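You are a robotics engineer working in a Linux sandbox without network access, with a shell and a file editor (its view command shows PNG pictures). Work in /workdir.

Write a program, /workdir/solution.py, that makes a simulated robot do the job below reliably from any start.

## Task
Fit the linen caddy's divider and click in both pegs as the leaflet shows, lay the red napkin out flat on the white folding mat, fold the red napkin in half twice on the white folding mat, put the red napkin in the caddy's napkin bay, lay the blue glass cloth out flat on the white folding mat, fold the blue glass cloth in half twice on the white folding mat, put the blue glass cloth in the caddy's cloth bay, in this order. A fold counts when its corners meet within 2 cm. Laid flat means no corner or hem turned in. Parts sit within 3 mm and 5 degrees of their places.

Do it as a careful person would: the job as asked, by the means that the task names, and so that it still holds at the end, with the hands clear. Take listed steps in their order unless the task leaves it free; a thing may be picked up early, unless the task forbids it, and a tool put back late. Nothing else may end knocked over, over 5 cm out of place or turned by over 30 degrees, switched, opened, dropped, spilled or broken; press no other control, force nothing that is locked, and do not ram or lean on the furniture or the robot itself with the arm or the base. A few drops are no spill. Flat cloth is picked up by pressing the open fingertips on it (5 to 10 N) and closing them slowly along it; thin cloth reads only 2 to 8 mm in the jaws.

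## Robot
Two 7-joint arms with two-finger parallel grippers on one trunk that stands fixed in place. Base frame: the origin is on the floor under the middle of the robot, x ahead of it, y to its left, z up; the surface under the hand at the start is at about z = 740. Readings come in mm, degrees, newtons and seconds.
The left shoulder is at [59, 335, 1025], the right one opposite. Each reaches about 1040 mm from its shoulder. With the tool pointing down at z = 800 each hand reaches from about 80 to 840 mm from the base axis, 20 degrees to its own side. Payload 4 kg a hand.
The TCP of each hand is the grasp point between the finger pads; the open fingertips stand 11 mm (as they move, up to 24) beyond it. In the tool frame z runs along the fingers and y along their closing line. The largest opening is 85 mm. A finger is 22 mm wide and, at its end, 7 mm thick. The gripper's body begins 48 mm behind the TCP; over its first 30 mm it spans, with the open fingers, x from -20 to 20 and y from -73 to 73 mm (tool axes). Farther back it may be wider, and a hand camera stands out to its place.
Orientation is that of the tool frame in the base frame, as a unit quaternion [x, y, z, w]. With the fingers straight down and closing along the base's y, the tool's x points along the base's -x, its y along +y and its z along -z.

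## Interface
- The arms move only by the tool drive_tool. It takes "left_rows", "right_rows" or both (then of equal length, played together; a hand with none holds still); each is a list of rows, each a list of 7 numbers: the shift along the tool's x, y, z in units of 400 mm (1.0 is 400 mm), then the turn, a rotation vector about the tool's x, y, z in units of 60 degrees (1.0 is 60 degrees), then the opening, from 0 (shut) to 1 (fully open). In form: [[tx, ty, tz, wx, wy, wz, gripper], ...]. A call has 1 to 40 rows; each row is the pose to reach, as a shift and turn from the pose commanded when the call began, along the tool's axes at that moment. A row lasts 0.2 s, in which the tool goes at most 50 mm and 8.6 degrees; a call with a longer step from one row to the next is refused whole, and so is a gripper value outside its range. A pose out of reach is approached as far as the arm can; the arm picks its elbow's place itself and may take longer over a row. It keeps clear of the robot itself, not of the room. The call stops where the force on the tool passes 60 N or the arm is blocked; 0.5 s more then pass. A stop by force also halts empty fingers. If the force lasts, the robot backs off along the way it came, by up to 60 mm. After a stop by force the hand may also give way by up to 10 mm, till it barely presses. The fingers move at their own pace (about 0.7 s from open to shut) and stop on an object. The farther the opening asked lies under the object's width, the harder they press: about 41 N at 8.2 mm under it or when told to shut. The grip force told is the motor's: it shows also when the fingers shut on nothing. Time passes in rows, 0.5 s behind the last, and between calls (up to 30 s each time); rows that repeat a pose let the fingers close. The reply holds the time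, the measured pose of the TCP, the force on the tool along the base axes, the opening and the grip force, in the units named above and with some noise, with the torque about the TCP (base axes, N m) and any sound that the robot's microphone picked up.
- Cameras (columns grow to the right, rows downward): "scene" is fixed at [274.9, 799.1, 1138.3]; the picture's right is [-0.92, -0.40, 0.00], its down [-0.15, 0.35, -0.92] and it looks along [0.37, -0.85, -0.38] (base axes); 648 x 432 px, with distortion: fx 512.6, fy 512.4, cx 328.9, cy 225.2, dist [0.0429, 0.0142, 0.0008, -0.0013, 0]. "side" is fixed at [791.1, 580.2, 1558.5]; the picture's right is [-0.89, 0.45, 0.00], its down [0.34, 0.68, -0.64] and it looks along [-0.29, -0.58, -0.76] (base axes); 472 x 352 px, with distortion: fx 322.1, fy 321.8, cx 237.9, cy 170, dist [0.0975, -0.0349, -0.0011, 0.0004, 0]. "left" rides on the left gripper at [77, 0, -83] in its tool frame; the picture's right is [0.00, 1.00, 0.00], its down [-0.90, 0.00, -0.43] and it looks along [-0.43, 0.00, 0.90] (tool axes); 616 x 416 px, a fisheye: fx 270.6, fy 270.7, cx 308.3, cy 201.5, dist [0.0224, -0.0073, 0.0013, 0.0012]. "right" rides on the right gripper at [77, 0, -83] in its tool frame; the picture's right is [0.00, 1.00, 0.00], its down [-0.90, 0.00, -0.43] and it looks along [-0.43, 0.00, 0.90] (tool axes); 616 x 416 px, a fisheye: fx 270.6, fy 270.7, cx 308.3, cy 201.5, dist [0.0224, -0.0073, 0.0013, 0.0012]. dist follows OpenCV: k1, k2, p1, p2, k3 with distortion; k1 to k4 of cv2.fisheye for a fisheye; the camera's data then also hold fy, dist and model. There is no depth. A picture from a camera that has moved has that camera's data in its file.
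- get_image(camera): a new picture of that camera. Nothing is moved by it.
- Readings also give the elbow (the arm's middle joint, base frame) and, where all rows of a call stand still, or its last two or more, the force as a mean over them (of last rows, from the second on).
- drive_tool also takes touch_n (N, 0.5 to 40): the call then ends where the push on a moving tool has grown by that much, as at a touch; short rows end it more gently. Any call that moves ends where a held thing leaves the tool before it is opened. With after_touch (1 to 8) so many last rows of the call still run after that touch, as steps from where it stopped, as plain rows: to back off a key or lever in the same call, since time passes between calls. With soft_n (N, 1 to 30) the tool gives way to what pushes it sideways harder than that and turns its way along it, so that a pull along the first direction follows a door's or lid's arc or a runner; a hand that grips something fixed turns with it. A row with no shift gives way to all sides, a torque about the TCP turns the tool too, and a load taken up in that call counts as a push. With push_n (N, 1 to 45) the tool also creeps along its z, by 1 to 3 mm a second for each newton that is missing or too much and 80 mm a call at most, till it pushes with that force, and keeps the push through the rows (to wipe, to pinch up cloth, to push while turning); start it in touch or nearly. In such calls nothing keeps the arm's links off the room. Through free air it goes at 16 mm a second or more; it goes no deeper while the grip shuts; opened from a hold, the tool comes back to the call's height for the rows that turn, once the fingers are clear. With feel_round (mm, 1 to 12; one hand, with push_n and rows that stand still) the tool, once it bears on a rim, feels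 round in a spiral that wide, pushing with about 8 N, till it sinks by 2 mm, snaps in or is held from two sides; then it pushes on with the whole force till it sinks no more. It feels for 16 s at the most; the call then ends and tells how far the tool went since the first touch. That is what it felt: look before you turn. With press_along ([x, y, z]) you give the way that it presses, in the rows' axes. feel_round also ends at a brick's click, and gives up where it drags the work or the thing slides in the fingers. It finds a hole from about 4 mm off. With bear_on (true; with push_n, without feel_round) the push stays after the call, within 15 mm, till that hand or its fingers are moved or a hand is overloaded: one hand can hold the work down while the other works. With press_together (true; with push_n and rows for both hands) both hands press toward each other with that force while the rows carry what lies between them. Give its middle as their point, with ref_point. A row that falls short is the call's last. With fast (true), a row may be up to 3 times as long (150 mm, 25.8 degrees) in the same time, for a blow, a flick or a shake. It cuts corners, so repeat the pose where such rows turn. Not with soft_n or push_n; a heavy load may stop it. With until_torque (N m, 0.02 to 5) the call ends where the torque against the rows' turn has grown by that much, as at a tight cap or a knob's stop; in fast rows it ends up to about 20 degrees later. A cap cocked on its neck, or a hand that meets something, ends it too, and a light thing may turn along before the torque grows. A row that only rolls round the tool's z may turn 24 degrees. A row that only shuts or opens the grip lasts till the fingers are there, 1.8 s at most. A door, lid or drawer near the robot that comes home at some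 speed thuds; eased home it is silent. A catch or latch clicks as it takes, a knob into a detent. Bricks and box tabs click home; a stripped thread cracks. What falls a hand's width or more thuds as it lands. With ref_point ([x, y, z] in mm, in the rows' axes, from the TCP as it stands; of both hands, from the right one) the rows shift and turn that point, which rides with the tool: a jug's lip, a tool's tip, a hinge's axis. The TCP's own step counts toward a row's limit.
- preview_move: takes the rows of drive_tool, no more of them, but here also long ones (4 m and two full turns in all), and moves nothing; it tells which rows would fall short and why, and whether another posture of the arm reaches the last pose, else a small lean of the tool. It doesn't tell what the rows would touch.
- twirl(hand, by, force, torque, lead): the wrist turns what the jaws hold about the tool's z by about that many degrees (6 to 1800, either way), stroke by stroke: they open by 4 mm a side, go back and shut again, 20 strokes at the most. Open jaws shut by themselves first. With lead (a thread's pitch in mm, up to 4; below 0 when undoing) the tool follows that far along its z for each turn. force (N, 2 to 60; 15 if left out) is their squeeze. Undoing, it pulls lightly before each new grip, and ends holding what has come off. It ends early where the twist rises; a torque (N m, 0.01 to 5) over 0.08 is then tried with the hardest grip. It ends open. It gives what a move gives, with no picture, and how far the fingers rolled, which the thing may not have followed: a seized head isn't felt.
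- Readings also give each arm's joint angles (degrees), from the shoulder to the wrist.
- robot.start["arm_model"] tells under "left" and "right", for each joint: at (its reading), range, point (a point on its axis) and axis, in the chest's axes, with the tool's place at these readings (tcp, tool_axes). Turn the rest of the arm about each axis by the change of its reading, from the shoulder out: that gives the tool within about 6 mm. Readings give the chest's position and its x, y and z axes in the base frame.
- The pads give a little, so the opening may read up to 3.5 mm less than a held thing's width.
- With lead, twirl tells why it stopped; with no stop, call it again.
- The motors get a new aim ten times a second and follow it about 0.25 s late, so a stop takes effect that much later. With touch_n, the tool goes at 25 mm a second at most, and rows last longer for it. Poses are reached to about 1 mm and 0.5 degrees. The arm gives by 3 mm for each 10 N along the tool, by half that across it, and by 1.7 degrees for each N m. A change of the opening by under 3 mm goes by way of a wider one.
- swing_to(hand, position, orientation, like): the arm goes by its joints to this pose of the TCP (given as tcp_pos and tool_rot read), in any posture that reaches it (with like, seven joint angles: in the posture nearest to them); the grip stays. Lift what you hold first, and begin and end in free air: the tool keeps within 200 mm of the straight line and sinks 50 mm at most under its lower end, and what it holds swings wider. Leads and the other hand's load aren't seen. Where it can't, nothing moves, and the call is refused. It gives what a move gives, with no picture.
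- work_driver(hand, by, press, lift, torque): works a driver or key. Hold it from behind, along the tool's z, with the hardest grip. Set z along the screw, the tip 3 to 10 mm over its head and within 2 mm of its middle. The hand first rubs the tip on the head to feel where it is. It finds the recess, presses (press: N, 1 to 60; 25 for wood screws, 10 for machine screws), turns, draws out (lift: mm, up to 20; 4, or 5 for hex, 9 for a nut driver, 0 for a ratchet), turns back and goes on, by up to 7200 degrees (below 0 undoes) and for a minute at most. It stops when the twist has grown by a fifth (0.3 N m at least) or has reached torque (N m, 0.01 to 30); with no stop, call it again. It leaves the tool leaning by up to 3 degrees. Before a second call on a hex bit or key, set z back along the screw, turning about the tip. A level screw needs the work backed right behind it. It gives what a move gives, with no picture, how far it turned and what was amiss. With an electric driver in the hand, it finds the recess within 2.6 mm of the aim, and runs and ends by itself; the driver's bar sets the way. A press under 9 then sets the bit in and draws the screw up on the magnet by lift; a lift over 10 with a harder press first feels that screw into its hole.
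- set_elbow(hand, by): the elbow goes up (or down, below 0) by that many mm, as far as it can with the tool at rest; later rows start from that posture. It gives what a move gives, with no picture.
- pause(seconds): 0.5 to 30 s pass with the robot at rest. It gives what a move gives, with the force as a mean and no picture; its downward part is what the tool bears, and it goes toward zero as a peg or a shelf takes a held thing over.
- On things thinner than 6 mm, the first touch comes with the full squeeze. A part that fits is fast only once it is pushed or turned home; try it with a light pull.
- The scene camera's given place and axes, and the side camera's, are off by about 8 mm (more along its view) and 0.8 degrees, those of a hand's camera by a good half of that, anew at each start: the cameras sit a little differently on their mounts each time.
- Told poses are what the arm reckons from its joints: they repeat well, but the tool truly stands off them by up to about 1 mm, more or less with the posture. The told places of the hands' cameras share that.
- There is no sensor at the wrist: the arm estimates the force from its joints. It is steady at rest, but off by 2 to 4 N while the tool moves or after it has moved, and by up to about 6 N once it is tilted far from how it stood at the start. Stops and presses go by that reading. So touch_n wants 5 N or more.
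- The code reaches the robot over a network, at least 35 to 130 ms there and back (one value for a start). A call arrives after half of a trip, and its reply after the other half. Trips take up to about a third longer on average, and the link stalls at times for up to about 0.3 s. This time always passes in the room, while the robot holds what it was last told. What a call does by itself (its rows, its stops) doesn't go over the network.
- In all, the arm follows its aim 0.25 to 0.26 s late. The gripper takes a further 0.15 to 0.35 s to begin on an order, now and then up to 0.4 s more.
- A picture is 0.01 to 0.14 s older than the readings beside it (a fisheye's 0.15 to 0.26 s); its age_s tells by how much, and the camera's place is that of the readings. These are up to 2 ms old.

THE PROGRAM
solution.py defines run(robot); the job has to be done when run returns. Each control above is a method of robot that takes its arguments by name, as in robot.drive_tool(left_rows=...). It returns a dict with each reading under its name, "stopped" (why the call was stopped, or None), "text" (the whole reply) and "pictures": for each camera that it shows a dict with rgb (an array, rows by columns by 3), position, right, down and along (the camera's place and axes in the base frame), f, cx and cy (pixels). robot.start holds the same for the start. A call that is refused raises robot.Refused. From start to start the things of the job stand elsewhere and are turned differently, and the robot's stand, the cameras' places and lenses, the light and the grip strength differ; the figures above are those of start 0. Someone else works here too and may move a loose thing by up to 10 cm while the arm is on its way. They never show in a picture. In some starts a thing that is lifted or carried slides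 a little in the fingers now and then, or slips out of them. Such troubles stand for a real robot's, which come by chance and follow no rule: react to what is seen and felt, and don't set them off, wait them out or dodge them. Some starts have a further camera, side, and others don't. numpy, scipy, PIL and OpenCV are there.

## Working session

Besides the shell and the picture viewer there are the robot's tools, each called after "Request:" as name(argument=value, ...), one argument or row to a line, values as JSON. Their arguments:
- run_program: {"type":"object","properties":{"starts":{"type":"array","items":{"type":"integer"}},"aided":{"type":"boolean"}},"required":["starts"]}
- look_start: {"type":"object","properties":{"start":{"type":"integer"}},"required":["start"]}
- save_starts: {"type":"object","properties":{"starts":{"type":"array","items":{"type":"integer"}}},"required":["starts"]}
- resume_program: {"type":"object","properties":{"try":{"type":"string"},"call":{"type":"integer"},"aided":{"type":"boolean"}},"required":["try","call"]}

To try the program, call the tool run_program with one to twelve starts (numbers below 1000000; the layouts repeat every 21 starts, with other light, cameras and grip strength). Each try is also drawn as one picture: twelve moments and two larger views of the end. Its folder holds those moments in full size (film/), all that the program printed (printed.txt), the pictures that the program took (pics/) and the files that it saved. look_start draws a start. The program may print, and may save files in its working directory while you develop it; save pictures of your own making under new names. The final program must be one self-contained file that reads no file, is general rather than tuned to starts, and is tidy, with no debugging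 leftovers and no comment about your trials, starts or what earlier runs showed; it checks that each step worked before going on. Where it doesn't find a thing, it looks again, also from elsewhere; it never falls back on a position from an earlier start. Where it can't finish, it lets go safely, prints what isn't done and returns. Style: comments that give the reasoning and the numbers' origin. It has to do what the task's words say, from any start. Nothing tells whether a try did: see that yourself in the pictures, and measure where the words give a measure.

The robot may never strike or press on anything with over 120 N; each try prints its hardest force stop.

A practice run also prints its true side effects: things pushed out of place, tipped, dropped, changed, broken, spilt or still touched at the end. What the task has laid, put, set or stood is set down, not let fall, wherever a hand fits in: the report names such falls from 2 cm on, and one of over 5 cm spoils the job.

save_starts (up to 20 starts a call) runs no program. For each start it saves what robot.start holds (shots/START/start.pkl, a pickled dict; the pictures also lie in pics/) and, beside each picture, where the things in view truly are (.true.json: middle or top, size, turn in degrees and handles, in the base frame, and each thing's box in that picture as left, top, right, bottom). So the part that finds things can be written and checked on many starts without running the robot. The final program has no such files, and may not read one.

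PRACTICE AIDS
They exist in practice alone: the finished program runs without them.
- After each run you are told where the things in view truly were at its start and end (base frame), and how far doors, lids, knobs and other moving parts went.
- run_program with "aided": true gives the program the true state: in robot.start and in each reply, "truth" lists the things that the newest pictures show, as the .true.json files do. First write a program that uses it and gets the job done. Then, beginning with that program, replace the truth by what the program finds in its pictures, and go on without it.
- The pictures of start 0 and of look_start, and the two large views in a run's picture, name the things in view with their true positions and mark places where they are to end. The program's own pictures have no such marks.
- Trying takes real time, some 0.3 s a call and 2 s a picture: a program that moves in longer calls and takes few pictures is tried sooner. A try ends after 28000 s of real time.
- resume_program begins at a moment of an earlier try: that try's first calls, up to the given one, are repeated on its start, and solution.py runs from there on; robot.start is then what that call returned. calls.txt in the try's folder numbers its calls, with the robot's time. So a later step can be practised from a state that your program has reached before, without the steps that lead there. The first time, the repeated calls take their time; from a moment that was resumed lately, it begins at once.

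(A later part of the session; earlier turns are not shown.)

```bash
cd /workdir && cat src/30_eyes.py src/50_bench.py dev/fake.py dev/e50.py
```

```text
# ---------------------------------------------------------------- pictures

TABLE = 740.0  # height of the work surface, as the robot's description gives it


def camera_axes(cam):
    return np.array([cam['right'], cam['down'], cam['along']], float).T


def remounted(cam, error):
    """A picture's camera after a shift (mm) and a turn (degrees) in its own axes."""
    axes = camera_axes(cam)
    turned = axes @ Rotation.from_rotvec(np.radians(error[3:])).as_matrix()
    return dict(cam, position=cam['position'] + axes @ error[:3],
                right=turned[:, 0], down=turned[:, 1], along=turned[:, 2])


def free_pixels(cam, place, axes, opening):
    """The pixels of a hand's picture that lie inside the lens circle and show no gripper."""
    rows, columns = np.indices(cam['rgb'].shape[:2])
    free = (np.hypot(columns - cam['cx'], rows - cam['cy']) < 1.08 * cam['f']).astype(np.uint8)
    # Cross-sections (half width, inner y, outer y, z) of a finger and of the body, 2 mm too large.
    gap, tip = opening / 2, 26 - 13 * (opening / Robot.FULL) ** 3
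    pad = [(13, gap - 2, gap + 10, tip), (14, gap - 2, gap + 12, tip - 40)]
    links = [(19, gap - 4, gap + 24, tip - 40), (20, 0, 48 + gap / 2, -62)]
    body = [(39, 0, 48, -62), (42, 0, 76, -85)]
    for side in (1, -1):
        for part in (pad, links, body):
            ends = np.array([[(x, side * y, z) for x in (-half, half) for y in np.linspace(inner, outer, 5)]
                             for half, inner, outer, z in part])
            points = np.concatenate([ends[0] + (ends[1] - ends[0]) * s for s in np.linspace(0, 1, 5)])
            cv2.fillConvexPoly(free, cv2.convexHull(project(cam, points @ axes.T + place).astype(np.int32)), 0)
    return free


class TopView:
    """A picture redrawn as seen from straight above, true to scale on the level z."""

    def __init__(self, cam, centre, half, z, scale=1.0):
        self.cam, self.scale, self.z = cam, scale, z
        self.origin = np.array(centre[:2], float) - half
        steps = np.arange(0, 2 * half, scale)
        self.grid = np.stack(np.meshgrid(self.origin[0] + steps, self.origin[1] + steps, [z], indexing='ij'), -1)[:, :, 0]
        pixels = project(cam, self.grid).astype(np.float32)
        self.rgb = cv2.remap(cam['rgb'], pixels, None, cv2.INTER_LINEAR)
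        self.seen = cv2.remap(cam['free'], pixels, None, cv2.INTER_NEAREST) > 0

    def points(self, cells):
        """Base-frame points of cells given as OpenCV gives them (column, row)."""
        flat = self.origin + np.asarray(cells, float)[..., ::-1] * self.scale
        return np.concatenate([flat, np.full_like(flat[..., :1], self.z)], -1)

    def sample(self, values, points):
        cells = (np.asarray(points, float)[..., :2] - self.origin) / self.scale
        return ndimage.map_coordinates(values.astype(np.float32), np.moveaxis(cells, -1, 0), order=1, mode='nearest')


def mount_error(pictures, centre):
    """How a hand camera sits off its told place, from pictures of one scene out of several poses.

    The rays to a feature from two poses must meet."""
    sift, found = cv2.SIFT_create(contrastThreshold=0.012), []
    for cam in pictures:
        view = TopView(cam, centre, 450, TABLE + 10, 1.2)
        marks, looks = sift.detectAndCompute(cv2.cvtColor(view.rgb, cv2.COLOR_RGB2GRAY),
                                             ndimage.binary_erosion(view.seen, iterations=8).astype(np.uint8))
        if len(marks) > 1:
            found.append((cam, view.points([mark.pt for mark in marks]), looks))
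    pairs = []
    for (one, here, looks), (other, there, others) in itertools.combinations(found, 2):
        # Things on the table are under 60 mm high, so a true match is never far off in the top view.
        nearby = (np.linalg.norm(here[:, None] - there, axis=2) < 45).astype(np.uint8)
        matches = [m[0] for m in cv2.BFMatcher().knnMatch(looks, others, k=2, mask=nearby)
                   if len(m) == 2 and m[0].distance < min(0.75 * m[1].distance, 250)]
        if matches:
            pairs.append((one, project(one, here[[m.queryIdx for m in matches]]),
                          other, project(other, there[[m.trainIdx for m in matches]])))

    def misses(error):
        """By how many pixels each pair of rays fails to meet."""
        out = [np.zeros(0)]
        for one, here, other, there in pairs:
            one, other = remounted(one, error), remounted(other, error)
            a, b, base = rays(one, here), rays(other, there), unit(other['position'] - one['position'])
            out.append(one['f'] * np.cross(a, b) @ base / np.sqrt((np.cross(base, a) ** 2 + np.cross(base, b) ** 2).sum(1)))
        return np.concatenate(out)

    usual = np.array([4, 4, 7, 0.4, 0.4, 0.4])  # the description's figures for a hand camera
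    error = np.zeros(6)
    for limit in (10, 4, 2, 1.2):
        good = np.abs(misses(error)) < limit
        error = optimize.least_squares(lambda e: np.r_[misses(e)[good] / 0.4, e / usual], error, loss='soft_l1').x
    return error


def shaded(cam, tint):
    """Add maps that run from 0 to 1 for the colours of the job; they are NaN where nothing is seen.

    They rest on colour ratios, which shadows leave alone. Against the mat's white, log(r/g) and
    log(b/g) are about (0.17, -0.25) for wood, (0.8, 0) for the red things and (-0.4, 0.4) for the
    blue ones; the divider is neutral and half as bright as the mat."""
    rgb = cv2.GaussianBlur(cam['rgb'].astype(np.float32), (0, 0), 0.7) / tint + 6
    r, b = np.log(rgb[..., 0] / rgb[..., 1]), np.log(rgb[..., 2] / rgb[..., 1])
    light = rgb.max(2)
    neutral = np.clip(1.3 - np.hypot(r, b) / 0.2, 0, 1)
    sample = (cam['free'] > 0) & (neutral > 0.8) & (cam['rgb'].max(2) < 245)
    light /= max(np.percentile(light[sample], 80) if sample.any() else 0, np.median(light[cam['free'] > 0]))
    maps = {'red': (r + np.minimum(b, 0)) / 0.45, 'blue': np.minimum(2 * b, b - r) / 0.45, 'light': light / 2,
            'white': np.minimum(neutral, (light - 0.3) / 0.25),
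            'grey': np.minimum(neutral, np.minimum((0.75 - light) / 0.2, (light - 0.1) / 0.1))}
    return dict(cam, **{name: np.where(cam['free'] > 0, np.clip(values, 0, 1), np.nan).astype(np.float32)
                        for name, values in maps.items()})


def shown(cam, name, points):
    """One of the maps of shaded() at points of the base frame."""
    return ndimage.map_coordinates(cam[name], np.moveaxis(project(cam, points)[..., ::-1], -1, 0), order=1, cval=np.nan)


class Eyes:
    """The hand cameras, corrected for how they sit on their mounts and for their colour casts."""

    def __init__(self, bot):
        self.bot = bot
        self.error = {h: np.zeros(6) for h in HANDS}
        self.tint = {h: np.ones(3, np.float32) for h in HANDS}
        self.album = {h: [self.noted(h, bot.state['pictures'][h])] if h in bot.state['pictures'] else [] for h in HANDS}

    def noted(self, hand, cam):
        cam = {key: np.array(value) if isinstance(value, list) else value for key, value in cam.items()}
        return dict(cam, hand=hand, gripper=(self.bot.place(hand), self.bot.axes(hand), self.bot.opening(hand)))

    def masked(self, cam):
        return dict(cam, free=free_pixels(remounted(cam, self.error[cam['hand']]), *cam['gripper']))

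    def corrected(self, cam):
        return shaded(remounted(self.masked(cam), self.error[cam['hand']]), self.tint[cam['hand']])

    def learn_mount(self, hand, centre):
        self.error[hand] = mount_error([self.masked(cam) for cam in self.album[hand]], centre)
        print('mount', hand, self.error[hand].round(2))  #DEV

    def learn_tint(self, hand, mat):
        """The mat is white, so its colour in the pictures is the camera's cast."""
        points = mat + grid(np.arange(-120, 121, 12), np.arange(-120, 121, 12), 0)
        colours = []
        for cam in map(self.corrected, self.album[hand]):
            columns, rows = project(cam, points[shown(cam, 'white', points) > 0.3]).astype(int).T
            colours.append(cam['rgb'][rows, columns])
        colours = np.concatenate(colours)
        if len(colours) > 50:
            tint = np.median(colours / colours.mean(1, keepdims=True), 0)
            self.tint[hand] = tint.astype(np.float32)

    def look(self, hand, learn=None):
        """A new picture. With `learn` (the place looked at) it also serves to refine the mount."""
        cam = self.noted(hand, self.bot.picture(hand))
        if learn is not None and len(self.album[hand]) < 8:
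            self.album[hand].append(cam)
            self.learn_mount(hand, learn)
        return self.corrected(cam)

    def view(self, hand, target, height, yaws=None, back=0.0, learn=False):
        """Go where the target can be seen, and look. Two rows of rest outlast the picture's age."""
        self.bot.travel({hand: self.bot.viewing(hand, target, height, yaws, back)}, rest=2)
        return self.look(hand, target if learn else None)


# ---------------------------------------------------------------- the workplace

class Bench:
    """The robot, its cameras and what is known of the table."""

    def __init__(self, robot):
        self.bot = Robot(robot)
        self.eyes = Eyes(self.bot)
        self.mat = None  # the middle of its top
        self.mat_axes = None
        self.caddy = None
        self.pegged = []  # the colours of the pegs that are in
        self.holder = []  # as obstacles
        self.overview = []

    def survey(self):
        """Look over the table from three sides with each hand: it shows the things and calibrates the cameras."""
        bot, eyes = self.bot, self.eyes
        posts = {'left': np.array([480.0, 200, 1010]), 'right': np.array([480.0, -230, 1010])}
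        for hand in HANDS:
            # The arms may start wound up; a swing brings each into the elbow-up posture.
            if not bot.swing(hand, posts[hand], tool(0, 15)):
                bot.travel({hand: (posts[hand], tool(0, 15), None)})
        bot.go({h: [(None, None, 0)] for h in HANDS}, rest=3)
        bot.empty = {h: bot.opening(h) for h in HANDS}
        print('empty', bot.empty)  #DEV
        for yaw, lean in ((80, 40), (-80, 40), (0, 15)):
            bot.go({h: [(posts[h], tool(yaw, lean), bot.FULL)] for h in HANDS}, rest=2)
            for hand in HANDS:
                eyes.album[hand].append(eyes.noted(hand, bot.picture(hand)))
        for hand in HANDS:
            eyes.learn_mount(hand, posts[hand])
        taken = eyes.album['left'][-3:] + eyes.album['right'][-3:]
        mat = find_mat([eyes.corrected(cam) for cam in taken[1:4] + taken[5:]])
        if mat is None:
            raise Setback('the mat is not to be seen')
        self.mat, self.mat_axes = mat[:3], turn(UP, mat[3])
        for hand in HANDS:
            eyes.learn_tint(hand, self.mat)
        self.overview = [eyes.corrected(cam) for cam in taken]
        self.caddy = find_caddy(self.overview, self.mat + [0, 200, 0], 450)
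        if self.caddy is None:
            self.search_caddy()

    def alone(self, hand):
        """Park the other hand."""
        other = HANDS[hand == 'left']
        if np.linalg.norm(self.bot.place(other) - self.bot.parked(other)[0]) > 20:
            self.bot.travel({other: self.bot.parked(other)})

    def search_caddy(self):
        self.alone('left')
        for along, aside in ((0, 380), (200, 380), (-120, 380), (0, 200)):
            target = self.mat + [along, aside, 0]
            self.caddy = find_caddy([self.eyes.view('left', target, 330)], target, 350, self.pegged)
            if self.caddy:
                return
        raise Setback("the caddy's sockets are not to be seen")

    def measure_caddy(self):
        """Look straight down on the sockets. Returns the picture."""
        for _ in range(2):
            target = (self.caddy.socket('red') + self.caddy.socket('blue')) / 2
            cam = self.eyes.view('left', target, 220, yaws=bearing(self.caddy.x) + np.array([90, -90]), learn=True)
            found = find_caddy([cam], target, 250, self.pegged)
            if found:
                self.caddy = found
                return cam
            self.search_caddy()
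        raise Setback("the caddy's sockets are not to be seen")

    def obstacles(self):
        return self.caddy.obstacles() + self.holder

    def on_mat(self, x, y, z=MAT_TOP):
        return at(self.mat + self.mat_axes @ [x, y, 0], z)

    def floor(self, point):
        """The height of what a thing at this place lies on."""
        if np.all(np.abs(self.caddy.local(point)[:2]) < [194, 97]):
            return CADDY_FLOOR
        return MAT_TOP if np.all(np.abs((point - self.mat) @ self.mat_axes)[:2] < MAT_HALF) else TABLE
"""A kinematic stand-in for the robot: checks that the planning code runs, and the poses' slack."""
import sys,pickle; sys.path.insert(0,'/workdir/dev')
import numpy as np, lib
from lib import *
from truths import truth as true_things
print=lib.print=lib._print
VERB=[True]
class Api:
    Refused=KeyError
    def __init__(s,start):
        s.start=pickle.load(open('/workdir/shots/%d/start.pkl'%start,'rb')); s.st=dict(s.start); s.worst=(1e9,1e9); s.bot=None
    def drive_tool(s,left_rows=None,right_rows=None,**k):
        P={}
        for h,rows in (('left',left_rows),('right',right_rows)):
            p,R=np.array(s.st[h+'_tcp_pos']),Rotation.from_quat(s.st[h+'_tool_rot']).as_matrix()
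            if rows is None: P[h]=[(p,R)]*40; continue
            P[h]=[(p+R@np.array(r[:3])*400,R@Rotation.from_rotvec(np.radians(np.array(r[3:6])*60)).as_matrix()) for r in rows]
            s.st[h+'_tcp_pos']=P[h][-1][0].tolist(); s.st[h+'_tool_rot']=Rotation.from_matrix(P[h][-1][1]).as_quat().tolist(); s.st[h+'_opening']=max(rows[-1][6]*85,2)
        sl=min(s.bot.arm[h].slack(*q) for h in P for q in P[h]); g=min(s.bot.gap(a,b) for a,b in zip(P['left'],P['right']))
        if sl<-10 and VERB[0]:
            import traceback
            h,k=min(((h,k) for h in P for k in range(len(P[h]))),key=lambda a:s.bot.arm[a[0]].slack(*P[a[0]][a[1]]))
            y,l=yaw_and_lean(P[h][k][1]); print('   slack',round(sl),h,k,len(P[h]),P[h][k][0].round(),round(y),l[:2].round(),[f.name+':%d'%f.lineno for f in traceback.extract_stack()[-5:-2]],s.bot.arm[h].posture(*P[h][k]).round())
        s.worst=(min(s.worst[0],sl),min(s.worst[1],g)); s.st['time_s']+=0.5+0.2*len(left_rows or right_rows)
        return dict(s.st,stopped=None)
    def preview_move(s,**k): return dict(text='every row is in reach')
    def pause(s,seconds): return dict(s.st,stopped=None)
def fake(start):
    api=Api(start); b=Bench(api); api.bot=b.bot; t=true_things(start)
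    b.mat=np.array(t['white folding mat']['top']); b.mat_axes=np.eye(3)
    b.caddy=Caddy(b.mat+[-61,399.2,38],b.mat+[139,399.2,38]); h=b.mat+[207,0,0]
    b.holder=[(h-[0,75,0],h+[0,75,0],35,HOLDER_TOP)]; b.colour='red'
    b.bot.raise_elbows=lambda hands:False; b.bot.wound=lambda h:False; home(b); return b,api
def home(b):
    api=b.bot.api
    for h,pose in (('left',b.bot.parked('left')),('right',b.bot.viewing('right',b.mat,330))):
        api.st[h+'_tcp_pos']=pose[0].tolist(); api.st[h+'_tool_rot']=Rotation.from_matrix(pose[1]).as_quat().tolist()
    b.bot.state.update(api.st); api.worst=(1e9,1e9)
def rect(b,x0,x1,y0,y1):
    c=[b.on_mat(*p,744) for p in ((x0,y0),(x1,y0),(x1,y1),(x0,y1))]
    return Outline(np.concatenate([np.linspace(c[k-1],c[k],100,endpoint=False) for k in range(4)]),True)

lib.mark=lambda *a:print('MOVE',a[1])
lib.stretch=lambda b,l:length(b.bot.tips('left')-b.bot.tips('right'))
def tuck(point, way, width=54):
    return Grip(at(point, MAT_TOP) - width / 2 * way, way, width, 0, width / 2, 0, 0.02)
def let_go(bench, hands, opening=20):
    bot = bench.bot
    bot.drive({h: [(bot.place(h) - back * bot.axes(h)[:, 2], bot.axes(h), opening) for back in (0, 0.3, 0, 0.3, 4, 12, 24, 40)] for h in hands})
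def held(tips, camera, pitch_way=None, pitch=0, lean=0, opening=None):
    axes = tool(bearing(camera), lean)
    if pitch: axes = turn(np.cross(UP, pitch_way), pitch) @ axes
    return tips - TIP * axes[:, 2], axes, opening
def unshear(bench, outline):
    bot = bench.bot; corners = outline.corners()[0]
    d = [length(corners[k] - corners[k + 2]) for k in (0, 1)]; k = int(np.argmin(d)); print('diagonals', np.round(d)); P['pull'] = 8 + 0.55 * abs(d[0] - d[1])
    if abs(d[0] - d[1]) < 9: return
    a, b = sorted((corners[k], corners[k + 2]), key=lambda c: -c[1]); out = {'left': unit(a - b), 'right': unit(b - a)}
    pins = {'left': a - 65 * out['left'], 'right': b - 65 * out['right']}
    cost, poses = plan(bench, {h: [Station([at(pins[h] + s * out[h], MAT_TOP + 1.5) for s in (0, 30)], out[h], 0, 4, 8, 0, 0.03)] for h in HANDS}); print('cost', cost)
    bot.travel({h: (poses[h][0][0] + 30 * UP, poses[h][0][1], 8) for h in HANDS}, level=830)
    bot.go({h: [(poses[h][0][0] + 4 * UP, None, None)] for h in HANDS}, step=25, rest=1)
    bot.drive({h: [(poses[h][0][0] + (4 - 0.3 * (k % 2)) * UP + s * out[h], poses[h][0][1], 8) for k, s in enumerate(np.r_[0, 0, 0, np.linspace(0, P['pull'], 8), P['pull']])] for h in HANDS}, push_n=P['pullF'])
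    cs(bench, 'pulled'); print([bot.force(h) for h in HANDS])
    bot.go({h: [(bot.place(h) + 30 * UP, None, None)] for h in HANDS}, step=25); cs(bench, 'unsheared')
def u_fold(bench, colour, outline):
    bot = bench.bot; x, y = bench.mat_axes.T[:2]; corners = outline.corners()[0]
    back, front = (end_of(corners, s * x, y) for s in (-1, 1))
    mids = [(a + b) / 2 for a, b in zip(back, front)]; line = unit(mids[0] - mids[1]); way = np.cross(line, UP)
    half = (length(front[0] - back[0]) + length(front[1] - back[1])) / 4 + 4; L = length(mids[0] - mids[1]) + 8; c = np.mean(mids, 0); q = L / 2 - P['hold']; hang = half - 22
    top = lambda z, a=0, b=0: bench.on_mat(a, b, MAT_TOP + z)
    for inset in [P['pre']] * bool(P['pre']) + [P['hold']]:
        grips = {h: tuck(c + SIDE[h] * (L / 2 - inset) * line, way, 54 if inset == (P['pre'] or P['hold']) else P['W2']) for h in HANDS}
        cost, poses = plan(bench, {h: [pinch_station(bench, g)] for h, g in grips.items()}, facing_away(grips)); print('cost', cost)
        if inset == (P['pre'] or P['hold']):
            hover(bench, grips, poses); mark(bench, 'fold', list(grips.values()), [0]); pinch(bench, grips, poses)
        else:
            bot.go({h: [(poses[h][0][0] + z * UP, poses[h][0][1], P['W2']) for z in (45, 20, P['z2'])] for h in HANDS}, step=20, rest=1); cs(bench, 'astride')
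            bot.drive({h: [(*bot.pose(h)[:2], P['W2'] * s) for s in (0.5, 0)] for h in HANDS}); print([bot.opening(h) for h in HANDS])
        cs(bench, 'pinched')
        if inset != P['hold']:
            bot.go({h: [(poses[h][0][0] + 4 * UP, None, None)] for h in HANDS}); let_go(bench, HANDS, 16); cs(bench, 'creased'); SNAP and snap(bench, 'creased', ('scene',))
    lean = {h: lean_of(bot.axes(h)) for h in HANDS}
    straight = lambda z, a, b=0, pitch=0: {h: held(top(z, a, b + SIDE[h] * q), SIDE[h] * y, x, pitch, lean[h] + P['lean1']) for h in HANDS}
    def play(path, step, rest): bot.go({h: [p[h] for p in path] for h in HANDS}, step=step, rest=rest)
    X0, Y0, end, g, pitch = -10, -140, 30, P['g'], 30
    a0 = (c - bench.mat) @ x; b0 = (c - bench.mat) @ y
    play([straight(60, a0, b0), straight(hang + 15, a0, b0)], 30, 1)
    if P['lay1']:
        play([straight(hang + 15, -115), straight(hang - 3, -90), straight(hang - 30, -45), straight(45, 8), straight(10, 53)], 25, 2); cs(bench, 'once')
        play([straight(70, 35), straight(hang + 15, 0, -20)], 30, 0)
    play([straight(hang + 25, X0, -40)], 30, 2); cs(bench, 'hanging'); SNAP and snap(bench, 'hang', ('scene',))
    def U(phi, centre):
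        cph, sph = np.cos(np.radians(phi)), np.sin(np.radians(phi))
        return {h: held(centre + SIDE[h] * (q * cph * (1 - 0.08 * sph) + g / 2 * sph) * y, SIDE[h] * y * cph + x * sph, -x * cph + SIDE[h] * y * sph, pitch * np.clip((phi - 30) / 45, 0, 1), lean[h] * (1 - phi / 90) + P['lean1'] + (P['lean2'] - P['lean1']) * phi / 90) for h in HANDS}
    path = [U(phi, top(hang + 25, X0, -40 + (Y0 + 40) * phi / 90)) for phi in range(10, 91, 10)]
    print(bot.reaches({h: [p[h] for p in path] for h in HANDS}))
    play(path, 20, 4); cs(bench, 'U'); SNAP and snap(bench, 'U')
    br = P['brush']
    play([U(90, top(z, X0 + br * s, b)) for z, b, s in ((hang + 20, Y0, 1), (hang - 3, Y0 + 30, 0.6), (hang - 25, Y0 + 85, 0.1), (50, end - 45, 0), (10, end, 0))], 20, 2); cs(bench, 'down'); SNAP and snap(bench, 'down', ('scene',))
    front = bot.tips('left'); first = HANDS if not P['adv'] else ['left']
    bot.drive({h: [(bot.place(h) - back * bot.axes(h)[:, 2] + SIDE[h] * min(2.5 + back / 2, 5) * y, bot.axes(h), min(11 + back, 18)) for back in (0, 0.3, 4, 10, 18, 30, 55)] for h in first}); cs(bench, 'one free')
    tips = at(front + (P['adv'] - g) * y, MAT_TOP + P['zr'])
    if P['adv']:
        bot.go({'left': [(bot.place('left') + 80 * y + 90 * UP, None, None), (top(230, -30, 330), tool(0, 10), None)]})
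        bot.go({'right': [held(tips + 6 * UP - 0.6 * P['adv'] * y, x, y, (P['pitchr'] - 30) / 2, P['lean2']), held(tips, x, y, P['pitchr'], P['lean2'])]}, step=15, rest=1)
        let_go(bench, ['right'], 14)
    cs(bench, 'TWICE')
    outline = see_cloth(bench, colour, bench.mat)
    bot.travel({'right': bot.parked('right')}); SNAP and snap(bench, 'twice', ('scene',))
    return front, hang, outline
def stow(bench, colour, tips, hang, outline):
    bot = bench.bot; x, y = bench.mat_axes.T[:2]; caddy = bench.caddy; opening = P['W3']
    near = outline.rim[np.abs((outline.rim - tips) @ x) < 11]; edge = ((near - tips) @ y).max(); print('edge ahead of front tuck', round(edge))
    outer = at(tips + (edge + P['out3']) * y, MAT_TOP + P['z3']); pitch = np.degrees(np.arcsin(P['drop3'] / opening))
    p, r, _ = held(outer - opening / 2 * y + (P['drop3'] / 2 + 1) * UP, x, y, pitch)
    bot.travel({'left': (p - 50 * r[:, 2], r, opening)}, rest=1)
    if SNAP: cv2.imwrite('snap%02d_over_left.png' % len(_n), bot.picture('left')['rgb'][..., ::-1]); _n.append(0)
    bot.go({'left': [(p, r, opening)]}, step=15, rest=1); f = bot.force('left')
    if P['pin3']:
        shares = np.r_[0, 0, np.linspace(0, 1, 10), 1]
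        bot.drive({'left': [(p - P['pin3'] * opening * s * y + 0.3 * (k % 2) * x, r, opening * (1 - s)) for k, s in enumerate(shares)]}, push_n=8)
    else:
        bot.drive({'left': [(p - P['drop3'] / 2 * s * UP + s * P['rise3'] * UP, r, opening * (1 - s)) for s in (0.2, 0.4, 0.6, 0.8, 1, 1)]})
    print('F', f, bot.force('left'), 'tips', (bot.tips('left') - at(tips, MAT_TOP)).round()); cs(bench, 'regripped %.1f' % bot.opening('left'))
    start = bot.tips('left'); bay = caddy.bay(colour) + (75 - P['hold']) * caddy.x; br = P['brush2']
    pose = lambda along, z, pitch, aside=0: held(at(bay + along * caddy.y + aside * caddy.x, CADDY_FLOOR + z), caddy.x, caddy.y, pitch, P['lean3'])
    far = next(a for a in range(60, 0, -2) if clearance(*pose(a, P['z4'], P['pitch4'])[:2], 18, bench.obstacles()) > 3); print('far', far)
    bot.go({'left': [held(at(start - 12 * y, MAT_TOP + 70), x, y, 25), held(at(start - 45 * y, MAT_TOP + hang + 30), x, y, 25)]}, step=25, rest=1)
    bot.go({'left': [pose(-150, hang + 30, 15, br)]}, step=30, rest=4); cs(bench, 'hanging'); SNAP and snap(bench, 'hang_stow', ('scene',))
    bot.go({'left': [pose(-110, hang + 8, 15, br), pose(-40, hang - 15, 15, br / 3), pose(10, 65, 15), pose(far, 35, P['pitch4']), pose(far, P['z4'], P['pitch4'])]}, step=20, rest=2); cs(bench, 'down')
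    let_go(bench, ['left'], 18); cs(bench, 'free')
    outline = see_cloth(bench, colour, caddy.bay(colour)); cs(bench, 'STOWED'); SNAP and snap(bench, 'stowed', ('scene',))
    L = caddy.local(outline.rim) - caddy.local(caddy.bay(colour)); print('in bay', L.min(0)[:2].round(), L.max(0)[:2].round())
def rest_of(bench, colour, outline):
    stow(bench, colour, *u_fold(bench, colour, outline))
SNAP = True
P.update(pull=18, pullF=10, hold=62, pre=24, W2=36, z2=5, lean1=0, lean2=0, lean3=0, lay1=False, g=20, brush=25, W3=56, z3=15, look=True)
P.update(lay1=True, adv=16, zr=14, pitchr=15, W3=36, z3=13, y3=4, pitch3=15, brush2=0, z4=13, pitch4=12)
def setup(robot):
    bench=Bench(robot); bench.survey()
    allt={x['name']:x for x in list(robot.start['truth'])+list(bench.bot.state['truth'])}
    t=allt.get('parts holder') or allt['caddy divider']; c=np.array(t['centre']); a=heading(t['yaw'])
    if t['name']!='parts holder': c=c-[17,0,0]
    bench.holder=[(c-75*a,c+75*a,35,HOLDER_TOP),(c+[17,0,0]-94*a,c+[17,0,0]+94*a,12,804)]
    MASKS.extend(np.array(x['centre']) for n,x in allt.items() if 'peg' in n)
    return bench
def run(robot):
    bench = setup(robot); k = START() // 21
    colour = 'blue' if k % 2 else 'red'; bench.colour = colour
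    if colour == 'blue': P['drag_x'] = 90
    V = (dict(adv=0, W3=62, out3=5, z3=3, drop3=10, pin3=0, rise3=8), dict(adv=16, pitchr=15, W3=50, out3=6, z3=3, drop3=5, pin3=0.4), dict(adv=8, pitchr=0, W3=52, out3=5, z3=2, drop3=9, pin3=0, rise3=5))[k % 3]
    P.update(V); P.update(hold=(62, 68, 56)[k // 3 % 3 if k % 4 else 0], brush=(25, 0)[k // 6 % 2]); un = k // 2 % 2
    print(colour, 'V', k % 3, 'hold', P['hold'], 'brush', P['brush'], 'unshear', un)
    try:
        outline = lay_flat(bench, colour, bench.on_mat(0, -350)); checkpoint(bench, 'flat'); cs(bench, 'FLAT')
        if un: unshear(bench, outline); outline = see_cloth(bench, colour, bench.mat)
        rest_of(bench, colour, outline)
    except Setback as e: print('SETBACK', e)
```

```bash
cd /workdir && cat dev/devhead.py; cat src/40_find.py
```

```text
# ---- dev helpers
import time, os, sys, json, pickle
np.set_printoptions(precision=1, suppress=True, linewidth=200)
def show(b,h,tag=''):
    s=b.state; print(tag,h,'t',s['time_s'],'p',s[h+'_tcp_pos'],'F',s[h+'_contact_force'],'o',s[h+'_opening'],'gf',s[h+'_grasp_force'],'q',np.round(s[h+'_joint angles']).astype(int).tolist(), ('STOP '+s['stopped'][:90]) if s['stopped'] else '')
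def truth(b,name):
    for t in b.state.get('truth',[]):
        if t['name']==name: return t
def T(b,N,tag=''):
    t=truth(b,N); print(tag,'t=%.1f'%b.state['time_s'],t and (np.array(t['own_corners']).astype(int).tolist(),t['lies_open'],t['top_z']))
def loadpic(f):
    c={k:(np.array(v) if isinstance(v,list) else v) for k,v in json.load(open(f.replace('.png','.json'))).items()}
    c['rgb']=cv2.imread(f)[...,::-1].copy(); return c
def ortho(c,x0,x1,y0,y1,z,res=1.0):
    xs=np.arange(x1,x0,-res); ys=np.arange(y1,y0,-res); X,Y=np.meshgrid(xs,ys,indexing='ij')
    uv=project(c,np.stack([X,Y,np.full_like(X,z)],-1)).astype(np.float32)
    return cv2.remap(c['rgb'],uv[...,0],uv[...,1],cv2.INTER_CUBIC)
_logf=None
def log(*a):
    global _logf
    if _logf is None: _logf=open('log.txt','w')
    _logf.write(' '.join(str(x) for x in a)+'\n'); _logf.flush()
_print=print
print=log
def tool_of(c):
    F=camera_axes(c); M=np.array([[0,1,0],[-.9,0,-.43],[-.43,0,.9]]).T; M/=np.linalg.norm(M,axis=0); R=F@np.linalg.inv(M); return c['position']-R@[77,0,-83],R
def loadhand(f,err=None,g=85):
    c=loadpic(f); p,R=tool_of(c)
    if err is not None: c=remounted(c,err)
    c['free']=free_pixels(c,p,R,g); return c
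_mounts={}
def tool_at(c,s,h):
    if (s,h) not in _mounts:
        st=pickle.load(open('/workdir/shots/%d/start.pkl'%s,'rb')); c0=st['pictures'][h]; R=Rotation.from_quat(st[h+'_tool_rot']).as_matrix()
        _mounts[s,h]=(R.T@(np.array(c0['position'])-st[h+'_tcp_pos']),R.T@camera_axes(c0),st[h+'_opening'])
    t,M,g=_mounts[s,h]; R=Rotation.from_matrix(camera_axes(c)@np.linalg.inv(M)).as_matrix(); return c['position']-R@t,R,g
def probe(bench,what,tag=''):
    b=bench.bot
    if 'truth' not in b.state: return
    n={'red':'red marker peg','blue':'blue marker peg','divider':'caddy divider'}[what]
    b.picture('scene'); t=truth(b,n); c=truth(b,'linen caddy')
    print('   TRUTH',tag,what,t and (t['centre'],t['yaw'],t['tilt']),'caddy',c and (c['centre'][:2],c['yaw']))
def log(*a,end='\n'):
    global _logf
    if _logf is None: _logf=open('log.txt','w')
    _logf.write(' '.join(str(x) for x in a)+end); _logf.flush()
print=log
_NAMES={'red':'red napkin','blue':'blue glass cloth'}
_n=[0]; _last={}
def cloth_truth(bench):
    t=truth(bench.bot,_NAMES[bench.colour]) if 'truth' in bench.bot.state else None
    return t
def spreads(c):
    d=lambda i,j:int(np.linalg.norm(c[i]-c[j]))
    return [d(0,1),d(1,2),d(2,3),d(3,0),d(0,2),d(1,3)]
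def cloth_probe(bench,tag):
    t=cloth_truth(bench)
    if t:
        c=np.array(t['own_corners']); print('  TRUTH',tag,'t=%.0f'%bench.bot.state['time_s'],(c-at(bench.mat,742)).astype(int).tolist(),'open',t['lies_open'],'top',int(t['top_z'])-742,'d',spreads(c))
def sketch(bench,colour,cam,outline,target):
    _n[0]+=1; bench.colour=colour
    v=TopView(cam,target,260,744,1.0); im=np.ascontiguousarray(v.rgb[::-1,::-1,::-1])
    px=lambda p:(int(round(519-(p[1]-v.origin[1]))),int(round(519-(p[0]-v.origin[0]))))
    t=cloth_truth(bench)
    if outline is not None:
        for p in outline.rim[::3]: cv2.circle(im,px(p),0,(0,255,0),-1)
    if t:
        for k,p in enumerate(t['own_corners']): cv2.circle(im,px(p),4,(0,255,255),1); cv2.putText(im,'%d:%d'%(k,p[2]-742),(px(p)[0]+5,px(p)[1]),0,0.5,(0,0,0),1)
    cv2.putText(im,'%d t%.0f %s'%(_n[0],bench.bot.state['time_s'],t and t['lies_open']),(5,25),0,0.8,(255,0,255),2)
    _last.update(im=im,px=px,name='look%02d.jpg'%_n[0]); cv2.imwrite(_last['name'],im)
    pickle.dump(dict(colour=colour,rim=outline and outline.rim,truth=t,mat=bench.mat,cam={k:x for k,x in cam.items() if k not in ('red','blue','white','grey','light')},tint=bench.eyes.tint[cam['hand']],target=target),open('look%02d.pkl'%_n[0],'wb'))
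    print('LOOK',_n[0],colour,outline and 'area %.2f box %s whole %s'%(outline.area/CLOTH_SIDES[colour].prod(),length(outline.box-np.roll(outline.box,1,0))[:2],outline.whole)); cloth_probe(bench,'')
def mark(bench,tag,grips,odds):
    t=cloth_truth(bench); near=[]
    for g in grips:
        cv2.arrowedLine(_last['im'],_last['px'](g.edge-g.outside*g.inward),_last['px'](g.edge+(g.width-g.outside)*g.inward),(255,0,255),2)
        if t: d=length((np.array(t['own_corners'])-g.edge)[:,:2]); o=np.array(t['own_corners'])[d.argmin()]-g.edge; near.append(('c%d'%d.argmin(),int(o@g.inward),int(o@np.cross(UP,g.inward)),'z%d'%(o[2]+g.edge[2]-742)))
    cv2.putText(_last['im'],tag,(5,510),0,0.7,(255,0,255),2); cv2.imwrite(_last['name'],_last['im'])
    print(' MOVE',tag,np.round(odds,2).tolist(),near)
def checkpoint(bench,tag):
    api=bench.bot.api; ov=bench.overview; al=bench.eyes.album; st=bench.bot.state
    bench.bot.api=None; bench.overview=[]; bench.eyes.album={h:[None]*8 for h in HANDS}; bench.bot.state={k:v for k,v in st.items() if k!='pictures'}
    d={k:v for k,v in bench.__dict__.items() if k not in ('bot','eyes','caddy')}
    pickle.dump(dict(empty=bench.bot.empty,bench=d,caddy=bench.caddy.__dict__,error=bench.eyes.error,tint=bench.eyes.tint,arm_model=st['arm_model']),open('bench.pkl','wb'))
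    bench.bot.api=api; bench.overview=ov; bench.eyes.album=al; bench.bot.state=st
    print('CHECKPOINT',tag,'t',st['time_s'],'real %.0f'%(time.time()-_t0),'cpu %.0f'%time.process_time())
_t0=time.time()
def restored(robot,folder):
    d=pickle.load(open('/workdir/runs/%s/bench.pkl'%folder,'rb')); robot.start.setdefault('arm_model',d['arm_model']); robot.start.setdefault('pictures',{})
    bench=Bench(robot); bench.__dict__.update(d['bench']); bench.caddy=Caddy.__new__(Caddy); bench.caddy.__dict__.update(d['caddy'])
    bench.bot.empty=d.get('empty',bench.bot.empty); bench.eyes.error,bench.eyes.tint=d['error'],d['tint']; bench.eyes.album={h:[None]*8 for h in HANDS}
    return bench
def own(bench): return np.array(cloth_truth(bench)['own_corners'])
def joints(bench,tag=''): print('   q',tag,{h[0]:np.round(bench.bot.state[h+'_joint angles']).astype(int).tolist() for h in HANDS})
def in_jaws(bench,hands):
    t=cloth_truth(bench); out=''
    if t:
        for h in hands:
            d=(np.array(t['own_corners'])-bench.bot.tips(h))@bench.bot.axes(h); o=np.argsort(length(d))
            for k in [o[0]]+[j for j in o[1:] if length(d[j])<45]: out+=' %s:c%d%s'%(h[0],k,(d[k]*[1,1,-1]).round().astype(int).tolist())
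    return out
def START():
    import re
    m=re.search(r'start(\d+)',os.getcwd()); return int(m.group(1)) if m else -1
P=dict(short=2,drag_x=-30,until=260,tipW=32,wider=9,press=12,stow='spine',spineW=46,iron=1.5,ironF=8,beyond=True,first=(50,38,2.2),second=[(50,42,4)],level1=8,level2=12,fsmooth=True)
def defects(bench,corners,gaps):
    t=cloth_truth(bench)
    if t is None or corners is None: return
    out=''
    for k,c in enumerate(np.array(t['own_corners'])):
        j=length((corners-c)[:,:2]).argmin(); u=unit(corners.mean(0)-corners[j]); d=c-corners[j]; m=corners[j]-bench.mat
        out+=' c%d%s%s(in %.0f side %.0f z %.0f gap %.0f)'%(k,'NF'[int(m[0]>0)],'RL'[int(m[1]>0)],d@u,d@np.cross(UP,u),c[2]-742,gaps[j])
    print('  DEFECTS',out,'d',spreads(np.array(t['own_corners']))[:4],'open',t['lies_open'])
def jaw_pictures(bench,hands,tag):
    if 'truth' not in bench.bot.state: return
    for h in hands:
        cam=bench.eyes.look(h); _n.append(0); b=bench.bot
        d=(own(bench)-b.tips(h))@b.axes(h)*[1,1,-1]
        pickle.dump(dict(cam={k:x for k,x in cam.items() if k not in ('red','blue','white','grey','light')},tint=bench.eyes.tint[h],colour=bench.colour,d=d,o=b.opening(h),tag=tag),open('jaw%02d.pkl'%len(_n),'wb'))
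def close_up(bench,point,tag):
    if 'truth' not in bench.bot.state: return
    h='left' if point[1]>bench.mat[1] else 'right'
    try:
        bench.alone(h); cam=bench.eyes.view(h,point,190)
    except Setback: return
    pickle.dump(dict(cam={k:x for k,x in cam.items() if k not in ('red','blue','white','grey','light')},tint=bench.eyes.tint[h],colour=bench.colour,corners=own(bench),point=point),open('close_%s.pkl'%tag,'wb'))
ROUNDS=14
MASKS=[]
def report(bench,tag,outline):
    t=cloth_truth(bench); c,g=outline.corners(); out='%s t=%.0f sides %s'%(tag,bench.bot.state['time_s'],length(c-np.roll(c,1,0)).round().astype(int).tolist())
    if t:
        T=np.array(t['own_corners']); D=length((T[:,None]-T)[...,:2]); Z=(T[:,2]-742).astype(int).tolist()
        if tag=='ONCE':
            pr=min(([(0,1),(3,2)],[(0,3),(1,2)]),key=lambda pr:sum(D[p] for p in pr)); out+=' ERR %s'%[(p,(T[p[1]]-T[p[0]]).round().astype(int).tolist()) for p in pr]
        else: out+=' SPREAD xy %.0f 3d %.0f %s'%(D.max(),length(T[:,None]-T).max(),(T-T.mean(0))[:,:2].round().astype(int).tolist())
        out+=' z %s top %d'%(Z,t['top_z']-742)
    if tag=='STOWED': L=bench.caddy.local(outline.rim)-bench.caddy.local(bench.caddy.bay(bench.colour)); out+=' in bay %s %s'%(L.min(0)[:2].round(),L.max(0)[:2].round())
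    print(out); checkpoint(bench,tag)
P.update(short=2,first=(20,40,2.2),second=[(20,41,3.6),(22,42,3.6)],level1=5,level2=9,stow='hem',stowW=42,stowalong=22,stowdrop=4.5)
_L={}
def layers(bench,grips,way):
    """note which corners a fold moves"""
    t=cloth_truth(bench)
    if not t: return
    c=own(bench); order=np.argsort(c@way)
    if t['lies_open']>0.7:
        _L.clear(); _L['first']=way; _L['pairs']={}
        for h,g in grips.items():
            top=min(order[:2],key=lambda k:length(c[k]-g.edge)); side=np.cross(UP,way); side=side*np.sign(side@(c[top]-c.mean(0)))
            _L['pairs'][h]=(top,max(order[2:],key=lambda k:c[k]@side),side)
    elif 'pairs' in _L:
        _L['second']=way; a,b=sorted(_L['pairs'].values(),key=lambda p:-p[2]@way); _L['stack']=[a[1],a[0],b[0],b[1]]
def report(bench,tag,outline):
    t=cloth_truth(bench); c,g=outline.corners(); out='%s t=%.0f sides %s'%(tag,bench.bot.state['time_s'],length(c-np.roll(c,1,0)).round().astype(int).tolist())
    if t and 'pairs' in _L:
        T=np.array(t['own_corners']); D=length((T[:,None]-T)[...,:2]); Z=(T[:,2]-742).astype(int)
        if tag=='ONCE':
            for h,(a,b,side) in sorted(_L['pairs'].items()): d=T[a]-T[b]; out+=' %s(ahead %.0f in %.0f z %d/%d)'%(h[0],d@_L['first'],-d@side,Z[a],Z[b])
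        elif 'stack' in _L:
            S=_L['stack']; out+=' SPREAD xy %.0f 3d %.0f'%(D.max(),length(T[:,None]-T).max())
            ax=np.array([_L['second'],_L['first']]) if tag=='TWICE' else np.eye(3)[:2]
            out+=' L2-4 %s z %s'%(((T[S[1:]]-T[S[0]])@ax.T).round().astype(int).tolist(),Z[S].tolist())
        out+=' top %d'%(t['top_z']-742)
    if tag=='STOWED': L=bench.caddy.local(outline.rim)-bench.caddy.local(bench.caddy.bay(bench.colour)); out+=' in bay %s %s'%(L.min(0)[:2].round(),L.max(0)[:2].round())
    print(out); checkpoint(bench,tag)
def cs(bench, tag):
    if not cloth_truth(bench): return
    T = own(bench) - at(bench.mat, 742); print(' ', tag, 't%.0f' % bench.bot.state['time_s'], T.round().astype(int).tolist(), 'top', int(cloth_truth(bench)['top_z'] - 742), 'd', spreads(T), 'open', cloth_truth(bench)['lies_open'])
def snap(bench, tag, cams=('scene', 'side')):
    for c in cams:
        try: cv2.imwrite('snap%02d_%s_%s.png' % (len(_n), tag, c), bench.bot.picture(c)['rgb'][..., ::-1])
        except Exception as e: pass
    _n.append(0)
def own_or_none(bench): return own(bench) if cloth_truth(bench) else None
def moved(bench, before, shifts):
    if before is not None: print('   nudged', [s[:2].round().astype(int).tolist() for s in shifts], '->', (own(bench) - before).round().astype(int).tolist())
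def felt(bench, asked, heights):
    T = own_or_none(bench); out = ''
    for h, (point, inwards) in asked.items():
        out += ' | %s %.1f F%.0f' % (h[0], heights[h], bench.bot.force(h)[2])
        if T is not None and len(inwards): out += ' %s' % [int(min((point - c) @ n for n in inwards)) for c in T if length((c - point)[:2]) < 90]
    print('   felt', out)
P.update(nudgeF=5)
ROUNDS=30
P.update(first=(20,40,10,2.2),second=[(22,41,7,3.3),(18,42,8,3.6)],stand1=23,stand2=17,level1=6,level2=9,press=12,press2=15,trial=1,peels=1,closed=1,until=330)


# ---------------------------------------------------------------- finding rigid things
# A pose is (x, y, z, yaw, pitch, roll). All sizes were measured on the things themselves.

MAT_TOP = TABLE + 2
MAT_HALF = np.array([172.0, 175.0])
CADDY_FLOOR, CADDY_RIM = TABLE + 4, TABLE + 40
SOCKET_ALONG, SOCKET_ASIDE = 100.0, 110.7  # from the middle of the divider's slot
BAY_ALONG, BAY_HALF = 98.0, 92.0
HOLDER_TOP = TABLE + 14
DIVIDER_OUTLINE = [(-94, -25), (94, -25), (94, 11), (30, 25), (-30, 25), (-94, 11)]
PEG_CIRCLES = np.array([(14, 11), (9, 11), (-6, 9), (-14, 4)], float)  # height and radius: cap, body, stem
PEG_LYING = 82.0  # on the rims of its cap and body a peg lies 8 degrees off level


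def pose_axes(poses):
    return Rotation.from_euler('ZYX', np.asarray(poses)[..., 3:], degrees=True).as_matrix()


def slab(outline, thickness, spacing):
    """A flat shape in its x-z plane, as a function from eye points to its silhouette and outward ways."""
    corners = np.insert(np.array(outline, float), 1, 0, axis=1)
    edges = np.roll(corners, -1, 0) - corners
    counts = np.ceil(np.linalg.norm(edges, axis=1) / spacing).astype(int)
    points = np.concatenate([c + e * (np.arange(n)[:, None] + 0.5) / n for c, e, n in zip(corners, edges, counts)])
    along = np.repeat(unit(edges), counts, 0)
    normal = np.array([0.0, 1.0, 0.0])

    def silhouette(eyes):
        outward = unit(np.cross(along, eyes[:, None] - points)) * -np.sign(eyes[:, None, 1:2])
        return points + np.sign(outward[..., 1:2]) * normal * thickness / 2, outward
    return silhouette


def peg_silhouette(eyes):
    """Like a slab's function: the peg's outermost point for each of 20 ways across the line of sight."""
    side = unit(np.cross(eyes, UP + 1e-6))[:, None]
    angles = (np.arange(20)[:, None] + 0.5) * np.pi / 10
    outward = np.cos(angles) * side + np.sin(angles) * np.cross(unit(eyes)[:, None], side)
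    level = outward * [1, 1, 0]
    circle = PEG_CIRCLES[(np.stack([outward[..., 2], np.linalg.norm(level, axis=2)], -1) @ PEG_CIRCLES.T).argmax(2)]
    return circle[..., :1] * UP + circle[..., 1:] * unit(level), outward


MAT_SHAPE = slab(MAT_HALF * [(-1, -1), (1, -1), (1, 1), (-1, 1)], 0, 30)
DIVIDER_SHAPE = slab(DIVIDER_OUTLINE, 4, 12)


def contrast(shape, pictures, colour, poses, gap):
    """For each pose, how much more of a colour lies `gap` mm inside the silhouette than outside it."""
    poses = np.atleast_2d(poses)
    axes, steps = pose_axes(poses), []
    for cam in pictures:
        points, outward = shape(np.einsum('hij,hi->hj', axes, cam['position'] - poses[:, :3]))
        inner, outer = (shown(cam, colour, poses[:, None, :3] + (points + s * outward) @ axes.transpose(0, 2, 1))
                        for s in (-gap, gap))
        steps.append(inner - outer)
    steps = np.concatenate(steps, 1)
    # A silhouette that is mostly hidden or out of view must not pass as a good one.
    return np.nansum(steps, 1) / np.maximum(np.isfinite(steps).sum(1), 0.7 * steps.shape[1] / len(pictures) ** 0.5)


def fitted(shape, pictures, colour, seeds, spread, keep=1):
    """The pose of best contrast and that contrast, by an ever narrower random search from the best seeds."""
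    seeds, rng, fits = np.array(seeds, float), np.random.default_rng(0), []
    scores = np.concatenate([contrast(shape, pictures, colour, part, 6)
                             for part in np.array_split(seeds, len(seeds) // 4000 + 1)])
    for pose in seeds[np.argsort(-scores)[:keep]]:
        width = np.array(spread, float)
        for gap in np.geomspace(6, 1.5, 12):
            trials = pose + width * rng.standard_normal((160, 6))
            best = trials[np.argsort(-contrast(shape, pictures, colour, trials, gap))[:16]]
            pose, width = best.mean(0), 0.65 * best.std(0) + 0.35 * width
        fits.append((pose, contrast(shape, pictures, colour, pose, 2.5)[0]))
    return max(fits, key=lambda fit: fit[1])


def find_mat(pictures):
    seeds = grid(np.arange(300, 760, 10), np.arange(-350, 200, 10), MAT_TOP, np.arange(-24, 25, 6), 0, 90)
    pose, score = fitted(MAT_SHAPE, pictures, 'white', seeds, (6, 6, 0, 3, 0, 0), keep=3)
    print('mat', pose.round(1), round(score, 2))  #DEV
    return pose if score > 0.3 else None


def spots(cam, colour, centre, half, z, radius, hollow):
    """Places where a round patch of a colour (`hollow`: one with a dark hole) shows on a level, best first."""
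    places = TopView(cam, centre, half, z, 1.0).grid
    values, light = np.nan_to_num(shown(cam, colour, places)), np.nan_to_num(shown(cam, 'light', places))

    def ring(image, inner, outer):
        distance = np.hypot(*np.indices((51, 51)) - 25)
        weights = (np.clip(outer - distance + 0.5, 0, 1) - np.clip(inner - distance + 0.5, 0, 1) * (inner > 0)).astype(np.float32)
        return cv2.filter2D(image, -1, weights / weights.sum())
    if hollow:
        score = ring(values, radius + 2, radius + 5) ** 2 * (1 - ring(light, 0, radius) / (ring(light, radius, radius + 4) + 0.01))
    else:
        score = ring(values, 0, radius) - ring(values, radius + 8, radius + 14)
    found = []
    for row, column in np.argwhere((score == ndimage.maximum_filter(score, 21)) & (score > 0.2))[:200]:
        weights = np.clip(score - 0.8 * score[row, column], 0, None)[max(row - 5, 0):row + 6, max(column - 5, 0):column + 6]
        near = places[max(row - 5, 0):row + 6, max(column - 5, 0):column + 6]
        found.append((float(score[row, column]), np.tensordot(weights / weights.sum(), near, 2)))
    return sorted(found, key=lambda spot: -spot[0])[:12]


class Caddy:
    """The caddy's frame, from its red and blue socket. x runs from red to blue, y toward the sockets."""

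    def __init__(self, red, blue):
        self.x = unit(at(blue - red, 0))
        self.y = np.cross(UP, self.x)
        self.middle = at((red + blue) / 2 - SOCKET_ASIDE * self.y, CADDY_FLOOR)

    def socket(self, colour):
        return at(self.middle + SOCKET_ASIDE * self.y + self.x * SOCKET_ALONG * (1 if colour == 'blue' else -1), CADDY_RIM)

    def bay(self, colour):
        """Napkins go beside the red socket and cloths beside the blue one, as the floor's lettering says."""
        return self.middle + self.x * BAY_ALONG * (1 if colour == 'blue' else -1)

    def local(self, points):
        return (np.asarray(points) - self.middle) @ np.array([self.x, self.y, UP]).T

    def obstacles(self):
        corners = [self.middle + 194.5 * a * self.x + 97.5 * b * self.y for a, b in ((-1, -1), (1, -1), (1, 1), (-1, 1))]
        return [(corners[k - 1], corners[k], 2, CADDY_RIM) for k in range(4)] + [
            (self.middle - 94 * self.y, self.middle + 94 * self.y, 3, CADDY_FLOOR + 50)] + [
            (self.socket(colour), self.socket(colour), 15, CADDY_RIM + 20) for colour in ('red', 'blue')]


def find_caddy(pictures, centre, half, pegged=()):
    """The best red and blue pair at the sockets' spacing. Open sockets show a hole, pegged ones a cap."""
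    pairs = []
    for cam in pictures:
        found = [spots(cam, colour, centre, half, *((CADDY_RIM + 12, 11, False) if colour in pegged else (CADDY_RIM, 4.5, True)))
                 for colour in ('red', 'blue')]
        for (one, red), (other, blue) in itertools.product(*found):
            miss = abs(np.linalg.norm((blue - red)[:2]) - 2 * SOCKET_ALONG)
            if miss < (12 if pegged else 6):
                pairs.append((min(one, other) - miss / 50, red, blue))
    if not pairs:
        return None
    score, red, blue = max(pairs, key=lambda pair: pair[0])
    print('sockets', round(score, 2), red.round(1), blue.round(1), len(pairs))  #DEV
    return Caddy(red, blue)


def find_divider(pictures, centre, half):
    """The divider standing on its holder, somewhere around a point."""
    steps = np.arange(-half, half + 1, 7)
    seeds = grid(centre[0] + steps, centre[1] + steps, HOLDER_TOP + 25, np.arange(58, 123, 8), 0, 0)
    pose, score = fitted(DIVIDER_SHAPE, pictures, 'grey', seeds, (5, 5, 0, 4, 0, 0), keep=4)
    print('divider', pose.round(1), round(score, 2))  #DEV
    return pose if score > 0.3 else None


def fit_peg(pictures, colour, point, floor=MAT_TOP - 1):
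    """A peg near a point: on its stem, on its cap or on its side. Standing wins a near tie."""
    rise = 3.0 if len(pictures) > 1 else 0.0
    fits = [fitted(peg_silhouette, pictures, colour, grid(point[0] + np.arange(-12, 13, 4), point[1] + np.arange(-12, 13, 4),
                                                          floor + height, yaws, pitch, 0), (3, 3, rise, swing, 0, 0), keep)
            for height, pitch, yaws, swing, keep in ((14, 0, 0, 0, 1), (14, 180, 0, 0, 1),
                                                     (9.7, PEG_LYING, np.arange(0, 360, 30), 15, 3))]
    print('  peg', colour, [(f[0][:5].round().tolist(), round(f[1], 2)) for f in fits])  #DEV
    return max(fits, key=lambda fit: fit[1] + 0.03 * (fit[0][4] == 0))


def find_peg(pictures, colour, centre, half, caddy):
    """The loose peg of a colour. Print, sockets and cloth don't keep a peg's silhouette from all sides."""
    def crowded(place):
        around = place + np.array([radius * heading(a) for radius in (30, 40) for a in range(0, 360, 15)])
        return np.median([np.mean(shown(cam, colour, around) > 0.5) for cam in pictures
                          if shown(cam, colour, place[None])[0] > 0.5] or [1]) > 0.15

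    places = []
    for _, place in sorted((spot for cam in pictures for spot in spots(cam, colour, centre, half, TABLE + 17, 9, False)),
                           key=lambda spot: -spot[0]):
        if all(np.linalg.norm((place - other)[:2]) > 22 for other in places + [caddy.socket(colour)]) and not crowded(place):
            places.append(place)
    fits = [fit_peg(pictures, colour, place) for place in places[:4]]
    pose, score = max(fits, key=lambda fit: fit[1], default=(None, 0))
    return pose if score > 0.45 else None
```

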